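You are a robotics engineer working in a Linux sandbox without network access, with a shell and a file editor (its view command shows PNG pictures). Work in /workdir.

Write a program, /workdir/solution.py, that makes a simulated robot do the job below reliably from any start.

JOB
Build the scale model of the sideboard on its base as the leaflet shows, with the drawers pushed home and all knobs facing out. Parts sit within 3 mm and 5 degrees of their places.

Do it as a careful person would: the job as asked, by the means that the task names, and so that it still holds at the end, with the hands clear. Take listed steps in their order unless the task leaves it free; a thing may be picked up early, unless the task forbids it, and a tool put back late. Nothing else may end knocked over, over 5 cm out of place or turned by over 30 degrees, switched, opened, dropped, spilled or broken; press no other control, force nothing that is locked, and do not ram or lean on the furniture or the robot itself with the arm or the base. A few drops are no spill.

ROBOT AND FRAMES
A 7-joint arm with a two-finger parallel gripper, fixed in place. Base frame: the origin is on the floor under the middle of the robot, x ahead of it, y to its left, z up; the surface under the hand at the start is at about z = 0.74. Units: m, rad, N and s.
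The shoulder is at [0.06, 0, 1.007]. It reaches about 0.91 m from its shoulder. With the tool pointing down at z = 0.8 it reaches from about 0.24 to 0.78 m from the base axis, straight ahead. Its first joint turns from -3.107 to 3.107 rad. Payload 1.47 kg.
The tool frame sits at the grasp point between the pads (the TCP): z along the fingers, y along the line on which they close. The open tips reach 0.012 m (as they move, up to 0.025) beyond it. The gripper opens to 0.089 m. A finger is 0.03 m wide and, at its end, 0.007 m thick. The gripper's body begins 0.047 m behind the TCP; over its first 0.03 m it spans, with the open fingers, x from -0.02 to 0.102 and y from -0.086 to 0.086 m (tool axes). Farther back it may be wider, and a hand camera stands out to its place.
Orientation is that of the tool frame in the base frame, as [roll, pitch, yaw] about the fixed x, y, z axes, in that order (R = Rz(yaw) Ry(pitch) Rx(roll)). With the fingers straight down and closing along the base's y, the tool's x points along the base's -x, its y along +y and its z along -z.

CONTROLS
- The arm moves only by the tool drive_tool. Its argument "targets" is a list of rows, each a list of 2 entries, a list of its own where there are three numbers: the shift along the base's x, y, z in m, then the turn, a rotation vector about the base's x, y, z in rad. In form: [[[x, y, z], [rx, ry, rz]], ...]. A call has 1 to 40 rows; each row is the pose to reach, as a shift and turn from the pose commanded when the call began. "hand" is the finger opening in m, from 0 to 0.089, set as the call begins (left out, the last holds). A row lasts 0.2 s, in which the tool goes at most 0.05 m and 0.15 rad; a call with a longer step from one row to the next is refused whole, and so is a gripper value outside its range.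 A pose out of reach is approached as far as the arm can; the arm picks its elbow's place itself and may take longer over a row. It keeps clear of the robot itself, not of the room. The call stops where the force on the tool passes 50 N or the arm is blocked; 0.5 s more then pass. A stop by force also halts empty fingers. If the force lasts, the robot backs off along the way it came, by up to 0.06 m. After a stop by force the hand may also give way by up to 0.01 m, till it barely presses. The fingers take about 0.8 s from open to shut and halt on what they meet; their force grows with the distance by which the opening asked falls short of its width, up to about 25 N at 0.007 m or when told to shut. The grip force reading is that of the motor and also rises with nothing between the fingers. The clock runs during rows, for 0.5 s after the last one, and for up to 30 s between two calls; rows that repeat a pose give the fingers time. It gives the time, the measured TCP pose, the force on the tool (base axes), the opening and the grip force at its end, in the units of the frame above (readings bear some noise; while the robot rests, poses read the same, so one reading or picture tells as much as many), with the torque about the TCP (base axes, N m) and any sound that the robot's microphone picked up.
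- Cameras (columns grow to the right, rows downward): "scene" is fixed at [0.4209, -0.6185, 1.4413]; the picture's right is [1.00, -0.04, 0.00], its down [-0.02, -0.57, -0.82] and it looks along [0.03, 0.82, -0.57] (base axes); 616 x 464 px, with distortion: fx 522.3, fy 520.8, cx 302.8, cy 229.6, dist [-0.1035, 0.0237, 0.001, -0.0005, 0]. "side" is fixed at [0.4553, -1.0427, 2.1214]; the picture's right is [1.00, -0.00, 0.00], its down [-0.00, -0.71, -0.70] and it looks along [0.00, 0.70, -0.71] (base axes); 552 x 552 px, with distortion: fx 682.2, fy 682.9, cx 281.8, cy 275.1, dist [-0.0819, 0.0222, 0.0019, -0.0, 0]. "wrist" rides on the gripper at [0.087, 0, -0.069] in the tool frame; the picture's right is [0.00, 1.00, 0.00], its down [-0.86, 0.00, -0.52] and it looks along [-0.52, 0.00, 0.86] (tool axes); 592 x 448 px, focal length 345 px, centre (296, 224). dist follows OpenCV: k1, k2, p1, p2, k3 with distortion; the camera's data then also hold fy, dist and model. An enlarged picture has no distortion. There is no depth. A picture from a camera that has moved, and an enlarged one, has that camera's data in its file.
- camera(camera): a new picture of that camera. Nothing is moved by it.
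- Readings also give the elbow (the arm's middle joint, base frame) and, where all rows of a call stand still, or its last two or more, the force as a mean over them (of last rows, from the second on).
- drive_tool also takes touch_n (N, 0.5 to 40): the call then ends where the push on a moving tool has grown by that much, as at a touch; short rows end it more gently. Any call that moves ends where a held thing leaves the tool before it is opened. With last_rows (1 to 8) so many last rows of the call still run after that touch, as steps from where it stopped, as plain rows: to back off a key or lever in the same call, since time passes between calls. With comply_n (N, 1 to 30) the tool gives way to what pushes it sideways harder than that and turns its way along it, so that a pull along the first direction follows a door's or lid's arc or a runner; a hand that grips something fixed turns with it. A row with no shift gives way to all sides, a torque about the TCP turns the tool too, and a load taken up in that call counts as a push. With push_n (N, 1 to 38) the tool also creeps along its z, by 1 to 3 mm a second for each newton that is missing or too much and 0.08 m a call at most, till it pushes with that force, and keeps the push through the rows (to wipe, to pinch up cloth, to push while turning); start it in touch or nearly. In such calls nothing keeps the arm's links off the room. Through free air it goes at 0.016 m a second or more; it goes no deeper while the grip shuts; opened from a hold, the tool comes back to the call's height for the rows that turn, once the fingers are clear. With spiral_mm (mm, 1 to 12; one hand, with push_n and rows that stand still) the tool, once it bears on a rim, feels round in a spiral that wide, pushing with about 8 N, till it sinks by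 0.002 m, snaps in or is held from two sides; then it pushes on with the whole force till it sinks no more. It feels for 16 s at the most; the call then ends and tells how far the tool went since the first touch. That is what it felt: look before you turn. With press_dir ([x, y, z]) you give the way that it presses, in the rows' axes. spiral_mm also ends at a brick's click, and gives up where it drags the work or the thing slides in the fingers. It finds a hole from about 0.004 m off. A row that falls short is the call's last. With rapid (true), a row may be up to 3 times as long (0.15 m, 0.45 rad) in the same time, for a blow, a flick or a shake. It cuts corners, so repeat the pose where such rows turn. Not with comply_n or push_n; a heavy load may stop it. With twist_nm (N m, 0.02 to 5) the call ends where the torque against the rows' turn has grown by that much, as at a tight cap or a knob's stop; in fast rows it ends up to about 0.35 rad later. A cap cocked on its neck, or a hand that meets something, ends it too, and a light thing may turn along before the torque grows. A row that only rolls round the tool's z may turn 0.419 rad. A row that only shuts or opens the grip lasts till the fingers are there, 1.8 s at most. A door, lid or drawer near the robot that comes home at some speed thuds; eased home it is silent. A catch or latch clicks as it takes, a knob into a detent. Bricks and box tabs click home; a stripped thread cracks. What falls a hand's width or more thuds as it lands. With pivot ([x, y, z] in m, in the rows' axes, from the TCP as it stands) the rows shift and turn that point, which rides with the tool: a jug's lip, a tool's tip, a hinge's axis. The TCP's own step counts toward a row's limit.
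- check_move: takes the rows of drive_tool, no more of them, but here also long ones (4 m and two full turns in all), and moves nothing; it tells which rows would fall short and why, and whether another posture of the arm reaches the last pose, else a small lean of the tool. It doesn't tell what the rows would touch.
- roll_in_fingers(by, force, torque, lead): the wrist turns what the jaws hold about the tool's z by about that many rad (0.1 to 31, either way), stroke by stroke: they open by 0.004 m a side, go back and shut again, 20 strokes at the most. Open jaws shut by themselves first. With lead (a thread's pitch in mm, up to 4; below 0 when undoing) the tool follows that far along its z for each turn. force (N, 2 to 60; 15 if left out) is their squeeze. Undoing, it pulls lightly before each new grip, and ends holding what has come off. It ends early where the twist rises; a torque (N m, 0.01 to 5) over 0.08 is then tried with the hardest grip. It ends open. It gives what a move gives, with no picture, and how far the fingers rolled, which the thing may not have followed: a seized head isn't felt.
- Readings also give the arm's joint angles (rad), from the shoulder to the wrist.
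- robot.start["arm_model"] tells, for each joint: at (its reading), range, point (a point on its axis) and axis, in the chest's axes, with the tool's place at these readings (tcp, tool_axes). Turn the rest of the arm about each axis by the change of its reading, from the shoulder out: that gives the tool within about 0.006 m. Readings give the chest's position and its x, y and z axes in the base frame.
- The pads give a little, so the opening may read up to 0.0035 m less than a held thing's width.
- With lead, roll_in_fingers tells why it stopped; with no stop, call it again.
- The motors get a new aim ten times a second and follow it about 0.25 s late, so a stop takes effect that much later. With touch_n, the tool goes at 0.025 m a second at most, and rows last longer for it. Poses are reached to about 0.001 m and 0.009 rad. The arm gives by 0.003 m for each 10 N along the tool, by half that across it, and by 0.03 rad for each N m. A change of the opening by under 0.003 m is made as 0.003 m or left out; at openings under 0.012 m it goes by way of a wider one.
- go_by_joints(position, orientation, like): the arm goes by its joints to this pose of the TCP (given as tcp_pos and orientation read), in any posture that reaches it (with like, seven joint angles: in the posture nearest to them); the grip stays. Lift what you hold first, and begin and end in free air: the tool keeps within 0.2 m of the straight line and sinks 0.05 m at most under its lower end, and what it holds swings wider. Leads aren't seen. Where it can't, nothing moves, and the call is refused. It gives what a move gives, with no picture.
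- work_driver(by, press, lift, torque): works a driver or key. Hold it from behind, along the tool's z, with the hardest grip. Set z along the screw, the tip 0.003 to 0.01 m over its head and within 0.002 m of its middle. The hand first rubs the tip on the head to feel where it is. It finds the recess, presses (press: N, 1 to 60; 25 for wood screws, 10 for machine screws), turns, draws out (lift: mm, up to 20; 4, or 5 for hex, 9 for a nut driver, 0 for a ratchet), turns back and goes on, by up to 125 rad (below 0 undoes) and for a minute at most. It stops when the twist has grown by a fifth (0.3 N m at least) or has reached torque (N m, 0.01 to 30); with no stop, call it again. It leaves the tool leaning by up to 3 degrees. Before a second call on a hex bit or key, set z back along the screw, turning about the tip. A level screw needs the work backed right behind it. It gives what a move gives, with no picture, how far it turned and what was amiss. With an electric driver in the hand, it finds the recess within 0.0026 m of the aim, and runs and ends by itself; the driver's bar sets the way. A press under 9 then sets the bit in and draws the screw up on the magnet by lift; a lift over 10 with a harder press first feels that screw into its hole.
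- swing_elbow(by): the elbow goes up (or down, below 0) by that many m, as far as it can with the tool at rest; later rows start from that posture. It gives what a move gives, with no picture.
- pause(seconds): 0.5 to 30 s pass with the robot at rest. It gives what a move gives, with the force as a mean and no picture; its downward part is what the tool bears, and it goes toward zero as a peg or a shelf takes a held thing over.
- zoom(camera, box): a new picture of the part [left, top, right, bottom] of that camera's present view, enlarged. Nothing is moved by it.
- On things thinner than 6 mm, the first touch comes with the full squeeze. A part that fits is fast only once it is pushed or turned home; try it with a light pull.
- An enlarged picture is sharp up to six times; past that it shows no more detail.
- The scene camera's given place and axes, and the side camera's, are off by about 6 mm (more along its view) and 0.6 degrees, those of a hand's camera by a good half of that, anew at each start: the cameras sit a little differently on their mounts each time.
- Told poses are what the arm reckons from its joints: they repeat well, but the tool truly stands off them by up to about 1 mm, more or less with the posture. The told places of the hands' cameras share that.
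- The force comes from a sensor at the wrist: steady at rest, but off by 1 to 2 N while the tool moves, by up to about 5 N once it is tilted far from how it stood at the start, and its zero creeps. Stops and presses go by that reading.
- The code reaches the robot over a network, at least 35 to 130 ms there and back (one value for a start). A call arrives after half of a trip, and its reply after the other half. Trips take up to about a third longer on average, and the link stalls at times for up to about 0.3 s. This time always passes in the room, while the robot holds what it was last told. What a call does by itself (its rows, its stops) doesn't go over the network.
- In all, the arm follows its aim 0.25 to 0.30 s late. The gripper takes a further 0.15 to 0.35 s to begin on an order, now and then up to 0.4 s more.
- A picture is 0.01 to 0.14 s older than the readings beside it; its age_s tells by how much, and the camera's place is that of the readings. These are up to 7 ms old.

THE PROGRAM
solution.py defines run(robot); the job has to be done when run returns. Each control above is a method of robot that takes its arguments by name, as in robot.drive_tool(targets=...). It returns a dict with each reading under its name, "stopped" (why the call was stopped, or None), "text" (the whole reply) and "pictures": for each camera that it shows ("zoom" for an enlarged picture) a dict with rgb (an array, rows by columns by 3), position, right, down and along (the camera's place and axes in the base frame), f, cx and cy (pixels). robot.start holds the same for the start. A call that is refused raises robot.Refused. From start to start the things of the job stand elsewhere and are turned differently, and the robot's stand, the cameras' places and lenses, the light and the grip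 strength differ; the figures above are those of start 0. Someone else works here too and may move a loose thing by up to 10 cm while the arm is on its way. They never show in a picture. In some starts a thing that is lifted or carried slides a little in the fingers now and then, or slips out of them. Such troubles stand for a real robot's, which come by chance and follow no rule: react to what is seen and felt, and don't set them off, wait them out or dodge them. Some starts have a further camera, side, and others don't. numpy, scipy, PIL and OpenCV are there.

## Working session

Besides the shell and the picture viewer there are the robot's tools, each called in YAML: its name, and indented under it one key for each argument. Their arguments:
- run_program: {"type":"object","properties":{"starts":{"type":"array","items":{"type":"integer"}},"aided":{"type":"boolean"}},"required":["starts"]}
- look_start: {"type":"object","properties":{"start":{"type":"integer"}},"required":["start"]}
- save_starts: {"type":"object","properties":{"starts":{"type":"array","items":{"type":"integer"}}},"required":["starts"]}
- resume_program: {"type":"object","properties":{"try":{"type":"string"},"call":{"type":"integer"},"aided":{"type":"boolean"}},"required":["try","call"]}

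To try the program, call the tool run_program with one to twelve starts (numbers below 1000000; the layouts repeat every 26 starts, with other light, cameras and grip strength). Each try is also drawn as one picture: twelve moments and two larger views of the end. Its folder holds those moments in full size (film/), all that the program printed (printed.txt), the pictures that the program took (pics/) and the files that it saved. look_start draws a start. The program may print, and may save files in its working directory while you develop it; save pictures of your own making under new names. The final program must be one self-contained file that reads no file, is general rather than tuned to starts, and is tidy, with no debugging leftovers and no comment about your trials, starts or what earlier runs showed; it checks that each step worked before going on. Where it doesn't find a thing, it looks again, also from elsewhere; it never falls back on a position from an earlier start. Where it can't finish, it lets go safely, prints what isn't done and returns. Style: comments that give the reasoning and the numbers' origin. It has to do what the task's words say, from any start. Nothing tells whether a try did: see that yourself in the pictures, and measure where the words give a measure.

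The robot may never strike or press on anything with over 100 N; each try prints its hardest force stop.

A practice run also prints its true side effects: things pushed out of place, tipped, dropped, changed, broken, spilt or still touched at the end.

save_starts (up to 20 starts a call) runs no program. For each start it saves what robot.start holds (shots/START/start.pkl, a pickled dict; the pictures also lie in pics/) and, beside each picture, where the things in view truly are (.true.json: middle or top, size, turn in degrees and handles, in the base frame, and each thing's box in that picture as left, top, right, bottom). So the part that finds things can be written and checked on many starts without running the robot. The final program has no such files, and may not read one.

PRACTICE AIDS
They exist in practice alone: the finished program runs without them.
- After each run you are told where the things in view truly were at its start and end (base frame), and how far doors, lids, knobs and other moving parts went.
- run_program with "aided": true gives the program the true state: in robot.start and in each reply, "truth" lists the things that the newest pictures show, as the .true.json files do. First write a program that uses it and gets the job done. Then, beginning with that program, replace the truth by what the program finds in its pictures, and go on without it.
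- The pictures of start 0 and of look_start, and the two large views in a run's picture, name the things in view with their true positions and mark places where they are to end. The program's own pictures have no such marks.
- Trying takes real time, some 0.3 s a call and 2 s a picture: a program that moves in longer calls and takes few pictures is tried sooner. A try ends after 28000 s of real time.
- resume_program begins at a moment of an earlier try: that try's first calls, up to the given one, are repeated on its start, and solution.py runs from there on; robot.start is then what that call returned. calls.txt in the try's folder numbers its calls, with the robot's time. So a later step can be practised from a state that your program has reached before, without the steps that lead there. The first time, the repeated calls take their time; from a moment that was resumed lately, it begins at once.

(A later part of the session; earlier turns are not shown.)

```bash
cd /workdir && cat src/d_kit.py
```

```text
# ---------------------------------------------------------------------------- the kit
# Sizes were measured in rectified close-ups of the hand camera. Each part has the model's
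# axes, as it stands in the model, and its origin in the middle of its main body.

UPRIGHT, FACE_UP = np.eye(4), spin(X, -90)


class Handle:
    """Where a part can be pinched: the fingers come from up to the point and close along the axis.

    depths are how far the tips may pass the point, the best first. Handles with a cost of 2 or
    more are for parts that have fallen over. A board that lies can be raised by a handle with a
    lever, which is the length from there to the opposite edge.
    """

    def __init__(self, point, up, axis, width, depths, cost=0.0, rolls=(0,), lever=0.0, steepest=60):
        self.point, self.up, self.axis, self.width = np.array(point, float), up, axis, width
        self.depths, self.cost, self.rolls, self.lever = depths, cost, rolls, lever
        self.pitches = [pitch for pitch in (0, -8, 8, -18, 18, -30, 30, -45, 45, -60, 60) if abs(pitch) <= steepest]


class Grasp:
    """The tool's pose in the part's frame. It is pitched about the closing axis, and rolled off it."""

    PAD = np.array([(x, 0, -z) for x in np.linspace(-15, 15, 11) for z in range(38)])

    def __init__(self, handle, turn, depth, flip, pitch, roll):
        up, closing = handle.up, flip * handle.axis
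        square = np.eye(4)
        square[:3, :3] = np.c_[np.cross(closing, -up), closing, -up]
        square = square @ spin(Y, pitch)
        tool = square @ spin(X, roll)
        # The patch of the pad that lies on the part is centred under the handle's point.
        pad = apply(tool, self.PAD)
        heights = pad @ up - (pad @ up).min()
        patch = pad[heights <= depth].mean(0)
        self.depth = depth + handle.width / 2 * abs(np.sin(np.radians(roll)))
        tip = handle.point - patch + up * (patch @ up - (pad @ up).min() - self.depth)
        behind = pose(-tip_reach(handle.width) * Z)
        self.tool = turn @ shifted(tool, tip) @ behind
        # A thin part turns to lie flat between the pads; a wide one is held as it was met.
        self.closed = turn @ shifted(square, tip) @ behind if handle.width < 20 else self.tool
        self.point, self.up = apply(turn, handle.point), turn[:3, :3] @ up
        self.lever = handle.lever * (depth == handle.depths[0] and not roll)
        # 6 mm a side clears the error of a located part, and 3.5 mm frees one that is let go.
        self.width, self.opening = handle.width, min(handle.width + 12, WIDEST)
        self.release = np.clip(handle.width + 7, 12.0, WIDEST)
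        self.cost = handle.cost + handle.depths.index(depth) + abs(pitch) / 20 + abs(roll) / 4


class Kind:
    """A sort of part. alike lists the axes about which half a turn leaves it the same.

    size is that of its main body. Between two moves it may be set on the bench, turned as in
    rests, or stood in its rack, upright or turned as in sideways.
    """

    def __init__(self, name, shape, size, alike, handles, rests=(), sideways=()):
        self.name, self.shape, self.size, self.handles = name, shape, np.array(size), handles
        self.rests, self.sideways = rests, sideways
        self.alike = [np.eye(4)] + [spin(axis, 180) for axis in alike]
        self.body = Shape([block(*size)])

    def grasps(self):
        """All ways to pinch it, the plainest first."""
        grasps = [Grasp(handle, *choice) for handle in self.handles for choice in itertools.product(
            self.alike, handle.depths, (-1, 1), handle.pitches, handle.rolls)]
        distinct = {tuple(grasp.tool.round(2).ravel()): grasp for grasp in reversed(grasps)}.values()
        return sorted((grasp for grasp in distinct if hand(max(grasp.opening - 2, grasp.width + 1)).at(grasp.tool).gap(self.shape.solids) > 0),
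                      key=lambda grasp: grasp.cost)

    def nearest(self, frame, other):
        """The pose, among those that look the same as frame, that is turned least from other."""
        return min((frame @ turn for turn in self.alike), key=lambda option: angle_between(option, other))

    def mistakes(self):
        """The turns after which its body has nearly the same outline, but the part is another way round."""
        turns = []
        for vector in Rotation.create_group("O").as_rotvec():
            turn = pose(turn=vector)
            if (np.abs(np.abs(turn[:3, :3]) @ self.size - self.size).max() < 21
                    and all(angle_between(self.nearest(turn, other), other) > 1 for other in turns)):
                turns.append(turn)
        return turns


def wall_kind(name, sides):
    """An upright, 10 x 80 x 90 with 7 mm tenons; grooves and a shelf ledge on the given sides."""
    blocks = [block(10, 65, 90), block((-1.7 if -1 in sides else -5, 1.7), 75, 90)]
    blocks += [block((5 * s, 9 * s), 64, (-7, -3), 0.4) for s in sides]
    handles = [Handle((0, 0, 45), Z, X, 10, (22,)), Handle((0, 0, 45), Z, Y, 80, (22,), 2)]
    for end in (-1, 1):
        blocks += [block(10, (37.5 * end, 40 * end), 90), block(6, (14 * end, 28 * end), 104, 1.2, 0.2)]
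        blocks += [block((5 * s, 9 * s), (29 * end, 32 * end), (-3, 0), 0.4) for s in sides]
        handles += [Handle((12 * end, 0, 45), Z, Y, 80, (26,), 2), Handle((0, 40 * end, 25), end * Y, X, 10, (22,), 2)]
        handles += [Handle((5 * end, 0, z), end * X, Y, 80, (8,), 2) for z in (0, 30)]
    # Where the open hand has no room, a lying upright is fetched by its ledge, or else by a tenon.
    handles += [Handle((9, 0, -5), X, Z, 4, (3.2,), 3, steepest=8)]
    handles += [Handle((-3, y, z), -X, Y, 14, (6.5,), 5, steepest=0) for y in (-21, 21) for z in (-61.5, 61.5) if len(sides) < 2]
    # On its ledge it lies with its top down by 4.8 degrees.
    rests = [spin(Y, 94.8), spin(X, 90)] + [spin(Y, -90), spin(X, -90)] * (len(sides) < 2)
    return Kind(name, Shape(blocks), (10, 80, 90), [Z] * (len(sides) - 1), handles, sorted(rests, key=lambda rest: abs(rest[2, 1])))


def shelf_kind(name, length):
    # On the tray the tips pass below the shelf, and there is room to lean the fingers.
    handles = [Handle((x, 0, 3), Z, Y, 56, (10, 4.7), 1.5 * (x > 0), (0, -12, 12)) for x in (0, length / 2 - 18)]
    handles += [Handle((0, 0, 3), Z, X, length, (4.7,), 2)] * (length < WIDEST)
    return Kind(name, Shape([block(length, 56, 6, 0.8)]), (length, 56, 6), (X, Y, Z), handles, [UPRIGHT])


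def board_handles(length, middles):
    """A board's handles on its upper edge, and others on all edges for when it has fallen."""
    handles = [Handle((x, 0, 44.5), Z, Y, 4, (16, 6), 0, (0, -4, 4), 89) for x in middles]
    handles += [Handle((0, 0, -44.5), -Z, Y, 4, (16, 6), 2, lever=89)]
    for side in (-1, 1):
        handles += [Handle((x * (length / 2 - 10), 0, 44.5 * side), side * Z, Y, 4, (16, 6), 2) for x in (-1, 1)]
        handles += [Handle((side * length / 2, 0, z), side * X, Y, 4, (16, 6), 2, lever=length * (z == 0)) for z in (-28, 0, 28)]
    return handles


def board_kind(name, length):
    return Kind(name, Shape([block(length, 4, 89, 0.8)]), (length, 4, 89), (X, Y, Z), board_handles(length, [0]),
                sideways=[spin(Y, 90)])


WALL_X = np.array([-174.0, -72.0, 0.0, 72.0, 174.0])
BAY_X = (WALL_X[1:] + WALL_X[:-1]) / 2
END, DIVIDER = wall_kind("end", (1,)), wall_kind("divider", (-1, 1))
WIDE_SHELF, NARROW_SHELF = shelf_kind("wide shelf", 91), shelf_kind("narrow shelf", 61)
WIDE_BOARD, NARROW_BOARD = board_kind("wide backboard", 98), board_kind("narrow backboard", 68)
# A door is taken beside its knob; it has five dark slats on both faces.
DOOR = Kind("door", Shape([block(98, 4, 89, 0.8), block(7.5, (-10, -4), (34.5, 40.5))],
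                          marks=[block((x - 3.8, x + 3.8), 4.3, 62, 0.0) for x in range(-30, 31, 15)]), (98, 4, 89), (),
            board_handles(98, [-23, 23]) + [Handle((0, -10, 37.5), -Y, X, 7.5, (7,), 2)],
            [FACE_UP], [spin(Y, 90), spin(Y, -90)])
# Only the front, above the knob, can be held while a drawer goes in. The other handles fetch it.
DRAWER = Kind("drawer", Shape([block(61, (-36, -31), 41, 0.6), block(9.5, (-46, -36), 9.5, None),
                               block((-29, -26), (-31, 36), (-20.5, 15.5)), block((26, 29), (-31, 36), (-20.5, 15.5)),
                               block(52, (33, 36), (-20.5, 15.5)), block(52, (-31, 33), (-20.5, -17.5))]), (59, 72, 39), (),
              [Handle((0, -33.5, 20.5), Z, Y, 5, (12,)), Handle((0, 12, 15.5), Z, X, 58, (25,), 0.5),
               Handle((-27.5, 0, 15.5), Z, X, 3, (15,), 1), Handle((27.5, 0, 15.5), Z, X, 3, (15,), 1),
               Handle((0, 34.5, 15.5), Z, Y, 3, (15,), 1), Handle((0, 12, -20.5), -Z, X, 58, (25,), 2),
               Handle((0, -36, 0), -Y, X, 61, (14,), 2), Handle((0, 36, 0), Y, X, 58, (25,), 2),
               Handle((-29, 0, 0), -X, Y, 72, (20,), 2), Handle((29, 0, 0), X, Y, 72, (20,), 2)],
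              [UPRIGHT, FACE_UP])
# No finger fits between the two planks, so the second one is held by its upper 4 mm only.
PLANK = Kind("top plank", Shape([block(370, 41.6, 11)], [block((x - 3.25, x + 3.25), 14.5, (-5.5, 2)) for x in WALL_X]),
             (370, 41.6, 11), (Z,), [Handle((0, 0, 5.5), Z, Y, 41.6, (9, 4))])

BASE_TOP = TABLE + 32.0
BASE = Shape([block(364, 80, (-11, 0)), block(320, 106, (-32, -17), None)],
             [block((x - 3.25, x + 3.25), (13.75 * s, 28.25 * s), (-8, 0)) for x in WALL_X for s in (-1, 1)])


class Place:
    """Where a part of a kind belongs, and the straight way on which it gets there.

    stroke is the length of that way from where the part first could touch the model. A part
    may be let go short of home by one of the given lengths, to be pushed the rest of the way.
    """

    def __init__(self, kind, frame, way, stroke, shorts=(0.0,), holder=None):
        self.kind, self.frame, self.way, self.stroke, self.shorts, self.holder = kind, frame, way, stroke, shorts, holder
        # What it costs to get on from here, if the part is only set down to be taken anew.
        self.cost = 0.0
        # A drawer is carried above its floor, by about half of its 2 mm of room under the ledges.
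        self.lift = 1.2 * Z * (abs(way @ Z) < 0.5)

    def at(self, frame):
        return Place(self.kind, frame @ self.frame, frame[:3, :3] @ self.way, self.stroke, self.shorts)

    def proud(self, frame, points):
        """How far short of home these points of a part at this pose are."""
        return (apply(self.frame, points) - apply(self.kind.nearest(frame, self.frame), points)) @ self.way

    def holds(self, frame):
        """Whether a part at this pose is on the way in, though perhaps not home."""
        offset = (frame - self.frame)[:3, 3]
        return (np.linalg.norm(np.cross(offset, self.way)) < 5 and abs(offset @ self.way) < self.stroke + 2
                and angle_between(self.kind.nearest(frame, self.frame), self.frame) < 8)


# The leaflet's steps 2 to 8; the base of step 1 is already on its jig. Walls sink by their
# 7 mm tenons, shelves rest on ledges 42 mm up, and the backboards stop the drawers.
BAYS = [(BAY_X[k], WIDE_SHELF, WIDE_BOARD) for k in (0, 3)] + [(BAY_X[k], NARROW_SHELF, NARROW_BOARD) for k in (1, 2)]
STEPS = [
    [Place(END, pose((WALL_X[k], 0, 45)) @ spin(Z, turn), -Z, 7) for k, turn in ((4, 180), (0, 0))],
    [Place(DIVIDER, pose((x, 0, 45)), -Z, 7) for x in WALL_X[3:0:-1]],
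    [Place(shelf, pose((x, 0, 45)), -Z, 48) for x, shelf, _ in BAYS],
    [Place(board, pose((x, 35, 44.5)), -Z, 90) for x, _, board in BAYS],
    [Place(DRAWER, pose((BAY_X[k], -3, z + 20.5)), Y, 73, (0, 12)) for k, z in ((1, 0), (2, 0), (1, 48))],
    [Place(DOOR, pose((BAY_X[k], -35, 44.5)), -Z, 90) for k in (0, 3)],
    [Place(PLANK, pose((0, y, 95.5)), -Z, 7, np.arange(0, 7.6, 0.5)) for y in (21, -21)],
]


class Holder:
    """A rack or tray with its origin on the bench top; each spot may hold one of its kinds."""

    def __init__(self, name, blocks, spots, kinds, outlines, slot=None):
        slots = [block(*(np.add(spot[k], (-slot[k] / 2, slot[k] / 2)) for k in (0, 1)), (8, blocks[0][1][2]))
                 for spot in spots if slot]
        self.name, self.shape, self.kinds = name, Shape(blocks, slots, spacing=4.0), kinds
        self.spots = [pose(spot) for spot in spots]
        self.members = [(Shape(blocks, spacing=5.0), np.eye(4)), *zip(outlines, self.spots)]
        self.full = Shape.joined(self.members)


# Parts stand 8 mm above the bench in the racks' slots; the shelves lie on two rails.
WALL_RACK = Holder("rack of uprights", [block(222, 100, (0, 24.5))], [(46 * k, 0, 60) for k in range(-2, 3)],
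                   [END] * 2 + [DIVIDER] * 3, [Shape([block(10, 80, 90)], spacing=5.0)] * 5, (12, 84))
BOARD_RACK = Holder("rack of boards", [block(116, 218, (0, 25))], [(0, 38 * k - 95, 52.5) for k in range(6)],
                    [DOOR, NARROW_BOARD, WIDE_BOARD] * 2,
                    [Shape([block(length, 4, 89, 0.8)], spacing=5.0) for length in (98, 98, 68, 68, 98, 98)], (102, 4.8))
TRAY = Holder("tray", [block(208, 132, (0, 4), None), block(210, (-66, -30), (4, 18)), block(210, (30, 66), (4, 18))],
              [(x, y, 21) for x in (-47, 62) for y in (-48, 48)], [WIDE_SHELF, NARROW_SHELF] * 2,
              [WIDE_SHELF.shape] * 2 + [NARROW_SHELF.shape] * 2)
# The leaflet leans back by 30 degrees from its lower edge; the second box is its prop.
LEAFLET = Shape.joined([(Shape([block(422, (0, 3), (2, 304))], spacing=8.0), spin(X, -30))])
LEAFLET.solids += Solids.of([block(422, (60, 170), (0, 100))])
```

```bash
cd /workdir && cat src/e_bench.py
```

```text
# ---------------------------------------------------------------------------- the bench

BENCH_TOP = Solids.of([block(3000, 3000, (TABLE - 100, TABLE))])
ON_BENCH = pose(TABLE * Z)
# Along and across the base, this covers all of the bench that the arm reaches.
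WORK_AREA = (-750, 800), (-350, 480)


class Part(Thing):
    """A part of the kit, or a holder."""

    def __init__(self, kind, frame):
        super().__init__(kind.shape, frame)
        self.kind, self.seated, self.strayed = kind, False, False


def resting(shape, turn=np.eye(4)):
    """The pose of the shape, turned so, on the bench top under the robot's origin."""
    return shifted(turn, (TABLE - shape.solids.at(turn).span(Z)[0]) * Z)


def redness(views, points, blockers):
    """(R - G) / (R + G) at each point: below 0 on the green bench, about 0.2 on the dark wood."""
    total = sum(view.colours(points) * view.shows(points, blockers)[:, None] for view in views)
    return (total[:, 0] - total[:, 1]) / (total[:, 0] + total[:, 1] + 1)


class Bench:
    """What stands where, and the looks by which it is found out."""

    def __init__(self, arm):
        self.arm, self.base, self.fixtures, self.holders, self.parts = arm, None, [], [], []
        self.green = self.top = None
        self.cameras = [Camera(arm.robot, name) for name in arm.robot.start["pictures"] if name != "wrist"]

    def things(self, *without):
        return [thing for thing in self.fixtures + self.holders + self.parts if thing not in without]

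    def obstacles(self, *without):
        return BENCH_TOP + solids_of(self.things(*without))

    def holder_of(self, part):
        return next((holder for holder in self.holders if holder.solids().gap(part.solids()) < 2), None)

    def move_to_view(self, point, away, **choices):
        self.arm.travel(self.arm.view_poses(point, away, self.obstacles(), **choices)[0], self.obstacles(), opening=WIDEST)

    def look_at(self, point, away, points=(), **choices):
        self.move_to_view(point, away, **choices)
        return self.arm.look(points)

    def watch(self, points, margin=15.0):
        """A view of the points from each fixed camera."""
        return [View(camera.picture(camera.whole.told, points, margin), camera.lens, self.arm.solids())
                for camera in self.cameras]

    def sweep(self, bearings, radius):
        """Pictures straight down from 0.6 m above the bench, well above all that stands on it."""
        tools = [self.arm.joints.from_polar([bearing, radius, TABLE + 490, 0, 0, -31.1]) for bearing in bearings]
        if distance(tools[-1], self.arm.at) < distance(tools[0], self.arm.at):
            tools.reverse()
        views = []
        for tool in tools:
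            self.arm.travel(tool, self.obstacles(), opening=WIDEST)
            views.append(self.arm.look())
        return views

    def detect(self, plan, shape, rests, count, known, headings=360, plausible=lambda frame: True):
        """Up to count good fits of the shape that overlap neither each other nor the known things."""
        blockers, spread = solids_of(known), leeway(6, 6, 0.7, 0.3, 0.3, 4)
        fits = []
        for rest in rests:
            for guess in plan.candidates(shape, rest, 3 + 2 * count, headings):
                # From above, a drawer looks much the same whichever way it is turned.
                for turn in (0, 90, 180, 270) if shape is DRAWER.shape else (0,):
                    start = turned(guess, guess[:3, 3], Z, turn)
                    fits.append(refine(plan.views, shape, start, spread, blockers, reaches=(6, 3, 2)))
        found = []
        for fit in sorted(fits, key=lambda fit: -fit.evidence):
            solids = shape.solids.at(fit.frame)
            if len(found) < count and fit.score > 0.62 and solids.gap(blockers) > -4 and plausible(fit.frame):
                found.append(fit)
                blockers += solids
        return found

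    def find_base(self, views):
        plan = Plan(views, np.eye(4), (-300, 850), (-850, 850))
        found = self.detect(plan, BASE, [pose(BASE_TOP * Z)], 1, [], 180)
        if not found:
            raise Trouble("the base is not to be seen")
        frame = pose((*found[0].frame[:2, 3], BASE_TOP)) @ spin(Z, heading(found[0].frame[:3, 0]))
        self.base = Thing(BASE, frame if frame[:2, 1] @ frame[:2, 3] > 0 else frame @ spin(Z, 180))

    def calibrate(self, views):
        """Fits the base, which is level and at a known height, together with the camera's seat.

        It takes views from near and far, with the hand turned as it will be at work. The seat is
        off by up to 10 mm, too far for the edges to draw it in. So the base is first found in
        each view by itself: the shift of the camera that makes these agree is the first guess.
        """
        lens, base = self.arm.camera.lens, self.base
        lens.offset = np.eye(4)
        rows, places, close_ups = [np.r_[0, 0, 0, 3 * Z]], [3 * BASE_TOP], []
        for x, away, roll, slant in ((0, 330, 0, 0), (-90, 240, 90, 31), (0, 240, 0, 31), (90, 240, -90, 31)):
            view = self.look_at(apply(base.frame, (x, 0, 0)), away, rolls=(roll, 0), slants=(slant, 15))
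            fit = locate([view], BASE, base.frame, leeway(24, 24, 12, 0, 0, 1), leeway(5, 5, 5, 0.3, 0.3, 1),
                         Solids(), step=2.0)
            close_ups.append(view)
            if fit.score > 0.7:
                rows += list(np.c_[-view.told[:3, :3], np.eye(3)])
                places += list(fit.frame[:3, 3])
        guess = np.linalg.lstsq(np.r_[rows, 0.1 * np.eye(6)[:3]], np.r_[places, 0, 0, 0], rcond=None)[0]
        lens.offset = pose(guess[:3])
        fit = refine(views + close_ups, BASE, pose((*guess[3:5], BASE_TOP), turn_of(base.frame)),
                     leeway(8, 8, 0.3, 0.05, 0.05, 2), Solids(), reaches=(6, 4, 3, 2, 1, 0.6), calibrate=True)
        if fit.score < 0.75:
            lens.offset = np.eye(4)
            raise Trouble("the base does not fit its pictures")
        base.frame = fit.frame

    def find_leaflet(self, views):
        """It stands somewhere behind the base and matters only as an obstacle."""
        def fit_from(frame, span):
            return locate(views, LEAFLET, frame, leeway(span, span, 0, 0, 0, span / 3.5), leeway(8, 8, 1, 0.5, 0.5, 3),
                          Solids(), step=5.0)

        guesses = [self.base.frame @ pose((x, y, TABLE - BASE_TOP)) for x in (-160, 0, 160) for y in (180, 330)]
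        fits = [fit_from(fit_from(guess, 80).frame, 30) for guess in guesses]
        best = max(fits, key=lambda fit: fit.shown * (fit.score - 0.4))
        return [Thing(LEAFLET, best.frame)] if best.score > 0.45 else []

    def map_top(self, views):
        """Notes where the bare green top shows, on a 10 mm grid; its hull is the bench's outline."""
        grid = np.array(list(itertools.product(range(-700, 700, 10), range(-400, 300, 10), [TABLE - BASE_TOP])))
        points = apply(self.base.frame, grid)
        red = redness(views, points, Solids())
        green = (red < np.percentile(red, 15) / 2).reshape(140, 70).astype(np.uint8)
        self.green = points[cv2.morphologyEx(green, cv2.MORPH_OPEN, np.ones((3, 3))).ravel() > 0, :2]
        self.top = cv2.convexHull(self.green.astype(np.float32))

    def inside(self, point):
        """How far the point lies within the bench's outline."""
        return cv2.pointPolygonTest(self.top, (float(point[0]), float(point[1])), True)

    def bare_spots(self, radius):
        """Middles of free round patches of the bench, those within easy reach first."""
        tree, spots = cKDTree(self.green), []
        filled = tree.query_ball_point(self.green, radius, return_length=True)
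        middles = self.green[filled >= 0.98 * filled.max()]
        things = solids_of(self.things())
        for middle in sorted(middles, key=lambda point: abs(np.linalg.norm(point - self.arm.joints.shoulder[:2]) - 520)):
            if all(np.linalg.norm(middle - spot[:2]) > 45 for spot in spots):
                if Solids.of([block(1.6 * radius, 1.6 * radius, (0, 50))]).at(pose((*middle, TABLE))).gap(things) > 5:
                    spots.append(np.r_[middle, 0])
                    yield spots[-1]

    def find_kit(self, views):
        """The holders and the loose parts, roughly. Until stock is taken, a holder counts as full."""
        plan = Plan(views, self.base.frame, *WORK_AREA)
        holders, parts = [], []
        for kind in (TRAY, BOARD_RACK, WALL_RACK):
            found = self.detect(plan, kind.full, [ON_BENCH], 1, self.fixtures + holders, 360 if kind is TRAY else 180)
            if not found:
                raise Trouble(f"the {kind.name} is not to be seen")
            holders.append(Part(kind, found[0].frame))
            holders[-1].shape = kind.full

        def dark(frame):
            return np.median(redness(views, apply(frame, np.linspace((-170, 0, 6), (170, 0, 6), 30)), Solids())) > 0.06

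        for kind, count, options in ((PLANK, 2, {"headings": 180, "plausible": dark}), (DRAWER, 3, {})):
            found = self.detect(plan, kind.shape, [resting(kind.shape)], count, self.fixtures + holders + parts, **options)
            if len(found) < count:
                raise Trouble(f"a {kind.name} is not to be seen")
            parts += [Part(kind, fit.frame) for fit in found]
        self.holders, self.parts = holders, parts

    def take_stock(self, thing):
        """Looks down on a holder from three sides and tells which part stands in which spot."""
        holder = thing.kind
        spots = np.array([spot[:3, 3] for spot in holder.spots])
        along = np.eye(3)[np.ptp(spots, axis=0).argmax()]
        top = holder.full.solids.span(Z)[1] * Z
        corners = thing.solids().corners()
        views = [self.look_at(apply(thing.frame, top + offset * along), 230, corners) for offset in (-90, 0, 90)]
        thing.frame = refine(views, holder.full, thing.frame, leeway(3, 3, 0.5, 0.2, 0.2, 1), self.obstacles(thing),
                             reaches=(3, 2, 1)).frame
        fits = {}
        for k, spot in enumerate(holder.spots):
            blockers = Shape.joined(holder.members[:k + 1] + holder.members[k + 2:]).solids.at(thing.frame)
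            for kind in set(holder.kinds):
                # Uprights may lean in their slots, about their feet.
                foot = thing.frame @ spot @ pose(kind.shape.solids.span(Z)[0] * Z)
                spans = leeway(1, 1, 0, 0, 4 * (holder is WALL_RACK), 0)
                turns = (0,) if any(turn[2, 2] > 0 for turn in kind.alike[1:]) else (0, 180)
                fits[k, kind] = max((locate(views, kind.shape, thing.frame @ spot @ spin(Z, turn), spans,
                                            leeway(2, 2, 0.5, 2, 2, 1), blockers, foot) for turn in turns),
                                    key=lambda fit: fit.evidence)
        kinds = max(itertools.permutations(holder.kinds), key=lambda order: sum(fits[entry].evidence for entry in enumerate(order)))
        thing.shape = holder.shape
        self.parts += [Part(kind, fits[k, kind].frame) for k, kind in enumerate(kinds)]

    def settle(self, camera, views):
        """Corrects a fixed camera's pose by what the hand camera has found; gives whether that worked."""
        things = [thing for thing in self.things() if thing.shape is not LEAFLET]
        whole, told = Shape.joined([(thing.shape, thing.frame) for thing in things]), camera.whole.told
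        # It is told to within about 6 mm and 0.6 degrees; the search covers three times that.
        fit = locate(views, whole, np.eye(4), leeway(0, 0, 0, 2, 2, 2), leeway(6, 6, 12, 0.5, 0.5, 0.5),
                     self.obstacles(*things), told, step=4.0)
        camera.lens.offset = inverse(told) @ inverse(fit.frame) @ told
        return fit.score > 0.6

    def survey(self):
        """Finds everything; while something is missing, pictures from other places are added."""
        views, calibrated = [], False
        for bearings, radius in ((range(-90, 109, 33), 560), (range(-75, 106, 30), 420), (range(-80, 101, 20), 640)):
            views += self.sweep(bearings, radius)
            try:
                if not calibrated:
                    self.find_base(views)
                    self.fixtures = [self.base] + self.find_leaflet(views)
                    self.calibrate(views)
                    calibrated = True
                self.map_top(views)
                self.find_kit(views)
                break
            except Trouble as trouble:
                missing = trouble
        else:
            raise missing
        outline = solids_of([self.base] + self.holders).corners()
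        watched = []
        for holder in sorted(self.holders, key=lambda holder: heading(holder.frame[:3, 3])):
            self.take_stock(holder)
            watched.append(self.watch(outline, 30.0))
        self.cameras = [camera for camera, views in zip(self.cameras, zip(*watched)) if self.settle(camera, views)]

    def follow_holder(self, views, holder, missing):
        """Finds a holder anew, since it is loose, and moves its parts with it."""
        moving = [holder] + [part for part in self.parts if self.holder_of(part) is holder]
        whole = Shape.joined([(thing.shape, inverse(holder.frame) @ thing.frame) for thing in moving if thing is not missing])
        known = self.things(missing, *moving)
        fit = refine(views, whole, holder.frame, leeway(3, 3, 0.3, 0.1, 0.1, 2), solids_of(known), reaches=(4, 2, 1))
        if fit.score < 0.6:
            plan = Plan(views, holder.frame @ spin(Z, -60), (-300, 300), (-300, 300))
            fit = next(iter(self.detect(plan, whole, [ON_BENCH], 1, known, 120)), Fit(holder.frame))
        change = fit.frame @ inverse(holder.frame)
        for thing in moving:
            thing.frame = change @ thing.frame

    def remeasure(self, views, middle, part, *unseen):
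        """Measures the loose parts that this one may have knocked; an upright leans in its slot by up to 9 degrees."""
        for other in self.parts:
            if other is not part and not other.seated and np.linalg.norm(other.frame[:3, 3] - middle) < 100:
                foot = other.frame @ pose(other.shape.solids.span(Z)[0] * Z)
                fit = locate(views, other.shape, other.frame, leeway(3, 3, 0, 0, 12 * (other.kind in (END, DIVIDER)), 0),
                             leeway(2, 2, 0.5, 1, 2, 2), self.obstacles(other, *unseen), foot)
                if fit.score > 0.6:
                    other.frame = fit.frame

    def room_for(self, part):
        """Gives a test of whether the part could lie at a pose, if it may overlap others by so much."""
        # It may stand in a holder's slot, reach 3.4 mm into the model's grooves, and push loose parts aside.
        loose = [other for other in self.parts if other is not part and not other.seated]
        solid = self.obstacles(part, *self.holders, *loose)
        taken = sum((other.kind.body.solids.at(other.frame).grown(1.5) for other in loose), solids_of(self.holders))

        def test(frame, overlap=6.0):
            return (self.inside(frame[:3, 3]) > 0 and not taken.contain(frame[None, :3, 3])[0]
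                    and part.kind.body.solids.at(frame).gap(solid, 0.0) > -overlap)

        return test

    def recognise(self, views, part, guesses):
        """Takes the best of the guesses at the part's body, tried each way round; gives whether one fits."""
        kind, blockers, spread, room = part.kind, self.obstacles(part), leeway(4, 4, 4, 6, 6, 6), self.room_for(part)

        def best_first(fits, overlap):
            return sorted((fit for fit in fits if room(fit.frame, overlap) and kind.shape.solids.at(fit.frame).gap(blockers) < 5),
                          key=lambda fit: -fit.evidence)

        swaps = {tuple(np.abs(turn).round().ravel()): turn for turn in kind.mistakes()}.values()
        bodies = best_first((refine(views, kind.body, guess @ turn, spread, blockers, reaches=(8, 5, 2, 1))
                             for guess in [part.frame, *guesses] if room(guess, 12.0) for turn in swaps), 9.0)
        fits = best_first((refine(views, kind.shape, body.frame @ turn, spread, blockers, reaches=(6, 3, 2, 1, 0.6))
                           for body in bodies[:3] for turn in kind.mistakes()), 5.0)
        stay = refine(views, kind.shape, part.frame, spread / 4, blockers)
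        # A few edges fit by chance almost anywhere, so a new pose needs about a whole view's worth.
        # Where its other ways round look the same, it keeps the one it had.
        best = max([stay] + [fit for fit in fits if fit.evidence > 50], key=lambda fit: fit.evidence + 30 * (fit is stay))
        print("  recognised", [(round(float(f.score), 2), round(f.shown), f.frame[:3, 3].round().tolist()) for f in [stay] + fits[:3]])  # DEV
        if best.score < 0.7:
            return False
        sunk = TABLE - kind.shape.solids.at(best.frame).span(Z)[0]
        part.frame = shifted(best.frame, sunk * Z * (sunk > -1.5))
        return True

    def flat_guesses(self, plan, kind):
        rests = [resting(kind.body, turn) for turn in (np.eye(4), spin(X, 90), spin(Y, 90))]
        return [guess for rest in rests[:1 if kind is PLANK else 3] for guess in plan.candidates(kind.body, rest, 10, 180)]

    def search_near(self, views, part, middle):
        """Brings the things round the middle up to date, then looks for the part among the edges that are left."""
        for holder in self.holders:
            if np.linalg.norm(holder.frame[:3, 3] - middle) < 200:
                self.follow_holder(views, holder, part)
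        self.remeasure(views, middle, part, part)
        strays, room = Strays(views, middle, self.things(part)), self.room_for(part)
        guesses = self.flat_guesses(Plan(views, pose(middle), (-300, 300), (-300, 300)), part.kind)
        for span in (70, 150):
            guesses += strays.poses(part.kind.body, np.r_[middle[:2] - span, TABLE], middle + (span, span, 75), room)[:8]
        found = self.recognise(views, part, guesses)
        if found:
            self.remeasure(views, part.frame[:3, 3], part)
        return found

    def look_about(self, middle):
        """Six views of a spot from places far apart, and those of the fixed cameras."""
        arm = self.arm
        tools = arm.view_poses(middle, 300, self.obstacles())
        chosen, views = tools[:1], []
        while len(chosen) < min(6, len(tools)):
            chosen.append(max(tools, key=lambda tool: min(distance(tool @ MOUNT, other @ MOUNT) for other in chosen)))
        for tool in sorted(chosen, key=lambda tool: arm.joints.polar(tool)[3]):
            arm.travel(tool, self.obstacles(), opening=WIDEST)
            # The arm may hide the spot from the fixed cameras, so they look at the start and at the end.
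            views += [arm.look()] + (self.watch(middle, 170.0) if not views else [])
        return views + self.watch(middle, 170.0)

    def find_again(self, part, spot):
        """Looks for a part that has fallen or been moved: round the spot first, then all over the bench."""
        part.strayed = True
        for radius in (560, 420, 640, None):
            over_base = self.base.solids().gap(Solids(np.eye(3), spot, (0, 0, 500))) < 0
            middle = np.r_[spot[:2], 45 + (BASE_TOP if over_base else TABLE)]
            if self.search_near(self.look_about(middle), part, middle):
                return
            if radius:
                views = self.sweep(range(-84, 109, 16), radius)
                self.recognise(views, part, self.flat_guesses(Plan(views, self.base.frame, *WORK_AREA), part.kind))
                spot = part.frame[:3, 3]
        raise Trouble(f"the {part.kind.name} is lost")
```

```bash
cd /workdir && sed -n 1,330p src/f_job.py
```

```text
# ---------------------------------------------------------------------------- planning

def way_out(tool):
    """The steepest way up that runs along the pads."""
    way = Z - tool[2, 1] * tool[:3, 1]
    return way / np.linalg.norm(way)


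class Move:
    """A part, the grasp on it, and the pose in which it is to be let go at a place."""

    def __init__(self, part, grasp, place, goal, cost, raising=None):
        self.part, self.grasp, self.place, self.goal, self.cost, self.raising = part, grasp, place, goal, cost, raising
        self.tool, self.opening, self.depth = grasp.tool, grasp.opening, grasp.depth
        if raising:
            self.tool, self.opening = inverse(part.frame) @ raising.start, Raising.OPENING


class Raising:
    """The tool's path as one pad takes a lying board by an edge and swings it up about the opposite one.

    It ends with the open fingers round the edge; shutting them brings the board to the pose in frame.
    From a flat surface the pad has only the edge's end face to bear on, so it presses the board's
    foot against a stop, slide mm away. Where it can pass under the edge, no stop is needed.
    """

    # With this opening, a lean of 5 degrees keeps the other finger above the board.
    OPENING, FLAT, UNDER = 50.0, 5.0, 35.0

    def __init__(self, frame, grasp, lean, last_lean, slide=0.0):
        up, normal = frame[:3, :3] @ grasp.up, frame[:3, 1] * np.sign(frame[2, 1])
        axis, slope, aside = np.cross(up, normal), np.degrees(np.arctan2(up[2], normal[2])), self.OPENING / 2 - 2
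        edge = apply(frame, grasp.point) - 2 * normal
        foot, self.flat = edge - (grasp.lever + slide) * up, lean == self.FLAT
        # On its way the pad presses 4 mm towards a stop, which gives.
        depth, press = (-0.6, 4.0) if self.flat else (6.0, 0.0)
        last = max(slope, 90 - last_lean - np.degrees(aside / (grasp.lever - grasp.depth / 2)))
        beside = shifted(frame @ grasp.tool, aside * normal + (grasp.depth - depth) * up)

        def tool(share, radius):
            contact = foot + radius * spin(axis, share * (last - slope))[:3, :3] @ up
            return shifted(turned(beside, edge, axis, 90 - lean - share * (last_lean - lean) - slope), contact - edge)

        self.swing = lambda share: tool(share, grasp.lever - press * (1 + share) / 2)
        self.frame = turned(shifted(frame, -(slide + press) * up), foot - press * up, axis, 90 - last_lean - slope)
        self.start, self.end = tool(0.0, grasp.lever + slide + 4), self.frame @ grasp.tool

    def path(self):
        """From 4 mm off the edge to the end."""
        swing = [self.swing(share) for share in np.linspace(0, 1, 21)]
        return [self.start] + line(self.start, swing[0], 4.0) + swing[1:] + line(swing[-1], self.end, 4.0)


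class Drag:
    """A part, the tool's pose on it as the fingertips bear on it, and the pose that it is dragged to."""

    def __init__(self, part, tool, opening, end):
        self.part, self.tool, self.opening, self.end, self.depth = part, inverse(part.frame) @ tool, opening, end, 5.0


def toppled(part):
    """The part's pose once nothing props it up: on the bench, on the face that is lowest now."""
    # A door that lies on its knob stays as it is.
    if part.solids().span(Z)[0] < TABLE + 1 and part.solids().span(Z)[1] < TABLE + 16 and part.kind is DOOR:
        return part.frame
    ups = np.r_[part.frame[:3, :3].T, -part.frame[:3, :3].T]
    up = ups[np.argmax(ups[:, 2] / np.tile(part.kind.size, 2))]
    turn = pose(turn=Rotation.align_vectors([Z], [up])[0].as_rotvec()) @ pose(turn=turn_of(part.frame))
    return pose(part.frame[:3, 3] * (1, 1, 0)) @ resting(part.kind.body, turn)


@contextlib.contextmanager
def supposing(part, frame):
    """Lets the planner see the part at another pose for a while."""
    kept, part.frame = part.frame, frame
    try:
        yield
    finally:
        part.frame = kept


class Planner:
    """Works out, without moving, how the hand can bring a part to its place."""

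    def __init__(self, joints, bench):
        self.joints, self.bench = joints, bench

    def crowding(self, tool, openings, obstacles, way=-Z, stroke=0.0):
        """0 if the hand is free to come to this pose along the way and to leave it upwards; it grows as room gets short."""
        # Leaning by more than about 65 degrees, the wrist would come down to the bench.
        if tool[2, 2] > -0.4 or min(map(self.joints.spare_reach, (tool, shifted(tool, -way * (stroke + 20))))) < 2:
            return np.inf
        body, least = sum((fingers(opening) for opening in openings), HAND_BODY), 5.0
        for shift in (0 * Z, 10 * way_out(tool), 25 * way_out(tool), -way * stroke / 2):
            least = body.at(shifted(tool, shift)).gap(obstacles, least)
            if least < 0.6:
                return np.inf
        return 0.3 * max(0.0, 3 - least)

    def effort(self, tool, *surroundings):
        crowding = self.crowding(tool, *surroundings)
        return crowding if crowding == np.inf else crowding + self.joints.strain(tool)

    def effort_at(self, place, tool, grasp, obstacles):
        """The least effort of delivering to the place, and how far short of it the part is let go."""
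        for short in place.shorts:
            effort = self.effort(shifted(tool, -short * place.way), (grasp.width, grasp.release), obstacles,
                                 place.way, place.stroke - short)
            if effort < np.inf:
                break
        return effort, short

    def stops(self, part):
        """The low things near a board against which it can be raised."""
        return [thing for thing in self.bench.holders + self.bench.parts
                if thing is not part and not thing.seated and (thing in self.bench.holders or thing.kind in (PLANK, DRAWER))
                and thing.solids().gap(part.solids(), 250.0) < 250]

    def slide_to_stop(self, part, up, lever):
        """How far a flat board has to slide, with the edge that up points to last, to stand squarely at a stop; or None."""
        stops, up = self.stops(part), np.array(up)
        solids, steps = solids_of(stops), np.arange(-3.0, 45.0)
        foot = part.frame[:3, 3] - (lever / 2 + steps[:, None]) * up
        hits = [solids.contain(foot + side * np.cross(up, Z)) for side in (-20, 20)]
        if not all(hit.any() for hit in hits):
            return None
        slides = [steps[hit.argmax()] for hit in hits]
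        there = part.kind.body.solids.at(shifted(part.frame, -np.mean(slides) * up))
        # 6 mm between the two probes is a skew of 9 degrees, which the push straightens out.
        if np.ptp(slides) > 6 or there.gap(solids) < -9 or there.gap(self.bench.obstacles(part, *stops)) < -1.5:
            return None
        return max(0.0, np.mean(slides) - 0.5)

    def raising(self, part, grasp, obstacles, slide_to_stop):
        """The least effort of raising a board into the grasp, and the way to do it."""
        up, best = part.frame[:3, :3] @ grasp.up, (np.inf, None)
        # The edge must not be the lower one, and the board's foot must be about level.
        if not grasp.lever or not -0.04 < up[2] < 0.75 or abs(up[0] * part.frame[1, 1] - up[1] * part.frame[0, 1]) > 0.26:
            return best
        # A finger's tip needs 10 mm under the edge.
        ways = [(Raising.UNDER, Raising.UNDER)] * bool(apply(part.frame, grasp.point)[2] > TABLE + 10)
        slide = slide_to_stop(part, tuple(up), grasp.lever) if abs(part.frame[2, 1]) > 0.998 else None
        ways += [(Raising.FLAT, last_lean, slide) for last_lean in (35.0, 15.0) if slide is not None]
        for way in (Raising(part.frame, grasp, *way) for way in ways):
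            effort = 2.0 if part.kind.body.solids.at(way.frame).gap(obstacles) > -8 else np.inf
            for tool in itertools.chain((way.start, way.end), map(way.swing, np.linspace(0, 1, 6))):
                if effort < best[0]:
                    # A tip that slides on the surface is checked 2 mm above it.
                    effort = max(effort, 2 + self.crowding(shifted(tool, 2.0 * way.flat * Z), (Raising.OPENING,), obstacles))
            if effort < best[0]:
                effort += max(map(self.joints.strain, (way.start, way.end)))
                best = min(best, (effort, way), key=lambda option: option[0])
        return best

    def direct(self, parts, places, limit=np.inf):
        """The easiest move of one of the parts to one of the places, or None."""
        best = None
        for part in parts if places else ():
            obstacles, slides = self.bench.obstacles(part), functools.cache(self.slide_to_stop)
            for grasp in itertools.takewhile(lambda grasp: grasp.cost < limit, part.kind.grasps):
                taking, raising = self.effort(part.frame @ grasp.tool, (grasp.width, grasp.opening), obstacles), None
                if taking == np.inf:
                    taking, raising = self.raising(part, grasp, obstacles, slides)
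                for place, turn in itertools.product(places if taking < limit else (), part.kind.alike):
                    cost = grasp.cost + taking + place.cost
                    if cost < limit:
                        cost += self.effort_at(place, place.frame @ turn @ grasp.closed, grasp, obstacles)[0]
                    if cost < limit:
                        best, limit = Move(part, grasp, place, place.frame @ turn, cost, raising), cost
        return best

    def cost_from(self, part, frame, places, limit):
        """What it would cost to move the part on to one of the places if it lay at this pose."""
        with supposing(part, frame):
            move = self.direct([part], places, limit)
        return move.cost if move else np.inf

    def spots(self, part):
        """Places where a part can be set down, in groups, the handiest first."""
        kind, others = part.kind, [other.frame for other in self.bench.parts if other is not part]
        for holder in self.bench.holders:
            spots = [holder.frame @ spot for spot in holder.kind.spots if kind in holder.kind.kinds]
            free = [spot for spot in spots if all(np.linalg.norm((spot - other)[:2, 3]) > 12 for other in others)]
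            for rests in ([UPRIGHT], kind.sideways) if free else ():
                yield [Place(kind, shifted(spot @ spin(Z, turn) @ rest, (resting(kind.shape, rest) - resting(kind.shape))[:3, 3]),
                             -Z, 18, holder=holder) for spot, turn, rest in itertools.product(free, (0, 180), rests)]
        for rest in kind.rests:
            middles = itertools.islice(self.bench.bare_spots(np.linalg.norm(kind.size) / 2 + 8), 8)
            yield [Place(kind, pose(middle) @ spin(Z, turn) @ resting(kind.shape, rest), -Z, 8, (0, 5))
                   for middle, turn in itertools.product(middles, range(0, 360, 45))]

    def stages(self, part, place):
        """Those of the spots from which the part can get on to the place, by way of the handier ones if need be."""
        goals = [place]
        for spots in self.spots(part):
            for spot in spots:
                spot.cost = 1 + self.cost_from(part, spot.frame, goals, 3.0 if spot.frame[2, 2] > 0.9 else 20.0)
            stages = [spot for spot in spots if spot.cost < np.inf]
            goals += stages
            yield stages

    def way_down(self, part, grasp, held, place):
        """The stage at which a part that is held so is best set down, and its pose there; or None."""
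        obstacles = self.bench.obstacles(part)
        for stages in self.stages(part, place):
            options = [(stage, stage.frame @ turn) for stage in stages for turn in part.kind.alike]
            costs = [stage.cost + self.effort_at(stage, goal @ inverse(held), grasp, obstacles)[0] for stage, goal in options]
            if min(costs, default=np.inf) < np.inf:
                return options[np.argmin(costs)]
        return None

    def berths(self, part):
        """Poses in which a board lies on the bench with one of its edges squarely 10 mm before a stop."""
        flat = toppled(part)
        for stop in self.stops(part) if part.kind.sideways else ():
            for side, edge in itertools.product(range(0, 360, 90), repeat=2):
                frame = spin(Z, heading(stop.frame[:3, 0]) + side)
                out, along = frame[:3, :2].T
                turn = wrapped(heading(out) - heading(flat[:3, 0]) + edge)
                away = stop.solids().span(out)[1] + 10 + part.kind.size[2 * (edge % 180 > 0)] / 2
                low, high = stop.solids().span(along)
                for offset in np.linspace(low + 28, high - 28, int((high - low) / 36)) if abs(turn) < 110 else ():
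                    yield pose(away * out + offset * along + flat[2, 3] * Z) @ spin(Z, turn) @ pose(turn=turn_of(flat))

    def drag_to(self, part, end):
        """The straight drag to this pose, or None if something is in the way."""
        others, frames = solids_of(self.bench.things(part)), line(part.frame, end, 10.0)
        room = min(part.solids().gap(others) - 1.0, 4.0)
        with supposing(part, end):
            free = part.shape.solids.at(toppled(part)).gap(others) > 0 and self.bench.inside(end[:3, 3]) > 25
        if free and all(part.shape.solids.at(frame).gap(others, 5.0) > room for frame in frames):
            # To turn a board, the two tips stand well apart.
            opening = 50.0 * (angle_between(part.frame, end) > 5)
            changes = [frames[k] @ inverse(part.frame) for k in np.linspace(0, len(frames) - 1, 5).astype(int)]
            tool = self.press_on(part, part.frame[:3, 3], -Z, opening, changes)
            return None if tool is None else Drag(part, tool, opening, end)
        return None

    def drag(self, part, places, limit):
        """The first drag on the shortest way to where the part can go straight to one of the places, or None."""
        ways = [(self.bench.base.frame @ spin(Z, angle))[:3, 0] for angle in range(-90, 270, 45)]
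        shifts = [length * way for length in (30, 45, 65, 90, 120, 160) for way in ways]

        def first_drags():
            for shift in shifts:
                drag = self.drag_to(part, shifted(part.frame, shift))
                if drag:
                    yield drag, shifted(toppled(part), shift), shift / np.linalg.norm(shift)

        drags = []
        for drag, frame, way in first_drags():
            # It must also do if the part lags 10 mm behind the fingers.
            if self.cost_from(part, shifted(frame, -10 * way), places, limit) < limit:
                return drag
            drags.append((drag, frame))
        others = solids_of(self.bench.things(part))
        berths = [berth for berth in self.berths(part) if part.shape.solids.at(berth).gap(others) > 4
                  and self.cost_from(part, berth, places, limit) < limit]
        if distance(toppled(part), part.frame) < 1.5:
            drags.insert(0, (None, part.frame))
        for drag, frame in drags:
            with supposing(part, frame):
                for berth in sorted(berths, key=lambda berth: distance(berth, frame) + angle_between(berth, frame)):
                    onward = self.drag_to(part, berth)
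                    if onward:
                        return drag or onward
        return None

    def press_on(self, part, point, way, opening, changes):
        """The easiest pose in which the fingertips, coming along the way towards the point, meet
        the part, and from which the hand is free to make the changes of pose; or None."""
        obstacles, best, limit = self.bench.obstacles(part).grown(1.5), None, np.inf
        # Open fingers may lean only so that both tips touch.
        for lean, turn, axis in itertools.product((0, -15, 15, -30, 30), range(0, 360, 90), (Y,) if opening else (X, Y)):
            tool = spin(Z, heading(part.frame[:3, 0]) + turn) @ spin(X, 180) @ spin(axis, lean)
            corners = fingers(opening).at(tool).corners().reshape(-1, 3)
            tip = corners[corners[:, 2] < corners[:, 2].min() + 0.5].mean(0)
            tool = touching(shifted(tool, point - tip), way, opening, part.solids())
            cost = abs(lean) / 20 + (axis is Y)
            for change in [np.eye(4), *changes]:
                if cost < limit:
                    cost += self.effort(change @ tool, (opening,), obstacles)
            if cost < limit:
                best, limit = tool, cost
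        return best

    def next_step(self, parts, place):
        """A move to the place, or else a move or a drag that leads towards one; None if there is none.

        The hand turns a part by a quarter turn at most, so one that has fallen over may take several moves.
        """
        goals, step = [place], self.direct(parts, [place])
        for stages in self.stages(parts[0], place) if step is None else ():
            goals += stages
            step = self.direct(parts, stages)
            if step:
                break
        if step:
            return step
        drags = filter(None, (self.drag(part, goals, 3.0 if place.kind is PLANK else 20.0) for part in parts))
        return min(drags, key=lambda drag: distance(drag.part.frame, drag.end), default=None)


# ---------------------------------------------------------------------------- the job

class Builder:
    """Picks parts up and puts them in their places."""

    def __init__(self, arm, bench):
        self.arm, self.bench, self.planner = arm, bench, Planner(arm.joints, bench)
        # The part in the hand, the grasp on it, its pose in the tool frame and where it came from.
        self.part = self.grasp = self.held = self.origin = None

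    def holding(self):
        return self.part is not None and abs(self.arm.opening - self.grasp.width) < 2.0

    # ------------------------------------------------------------------------ seeing

    def look_round(self, part, place, frame):
        """Views of the part, at about this pose, and its place; also the hand's error against the place.

        The arm's own idea of its pose is off by up to 1 mm, differently in each posture, and the
        fixed cameras' by as much. So each view is first shifted to agree with the things round
        the place. The fixed cameras matter: the hand's camera sees a pinched board edge on.
        """
        points = (part.shape.solids.at(frame) + part.shape.solids.at(place.frame)).corners()
        guides = [place.holder] if place.holder else [self.bench.base] + [
            wall for wall in self.bench.parts if wall.seated and wall.kind in (END, DIVIDER)]
        guide = Shape.joined([(thing.shape, inverse(place.frame) @ thing.frame) for thing in guides])
        blockers = self.bench.obstacles(part, *guides) + part.shape.solids.at(frame)
```

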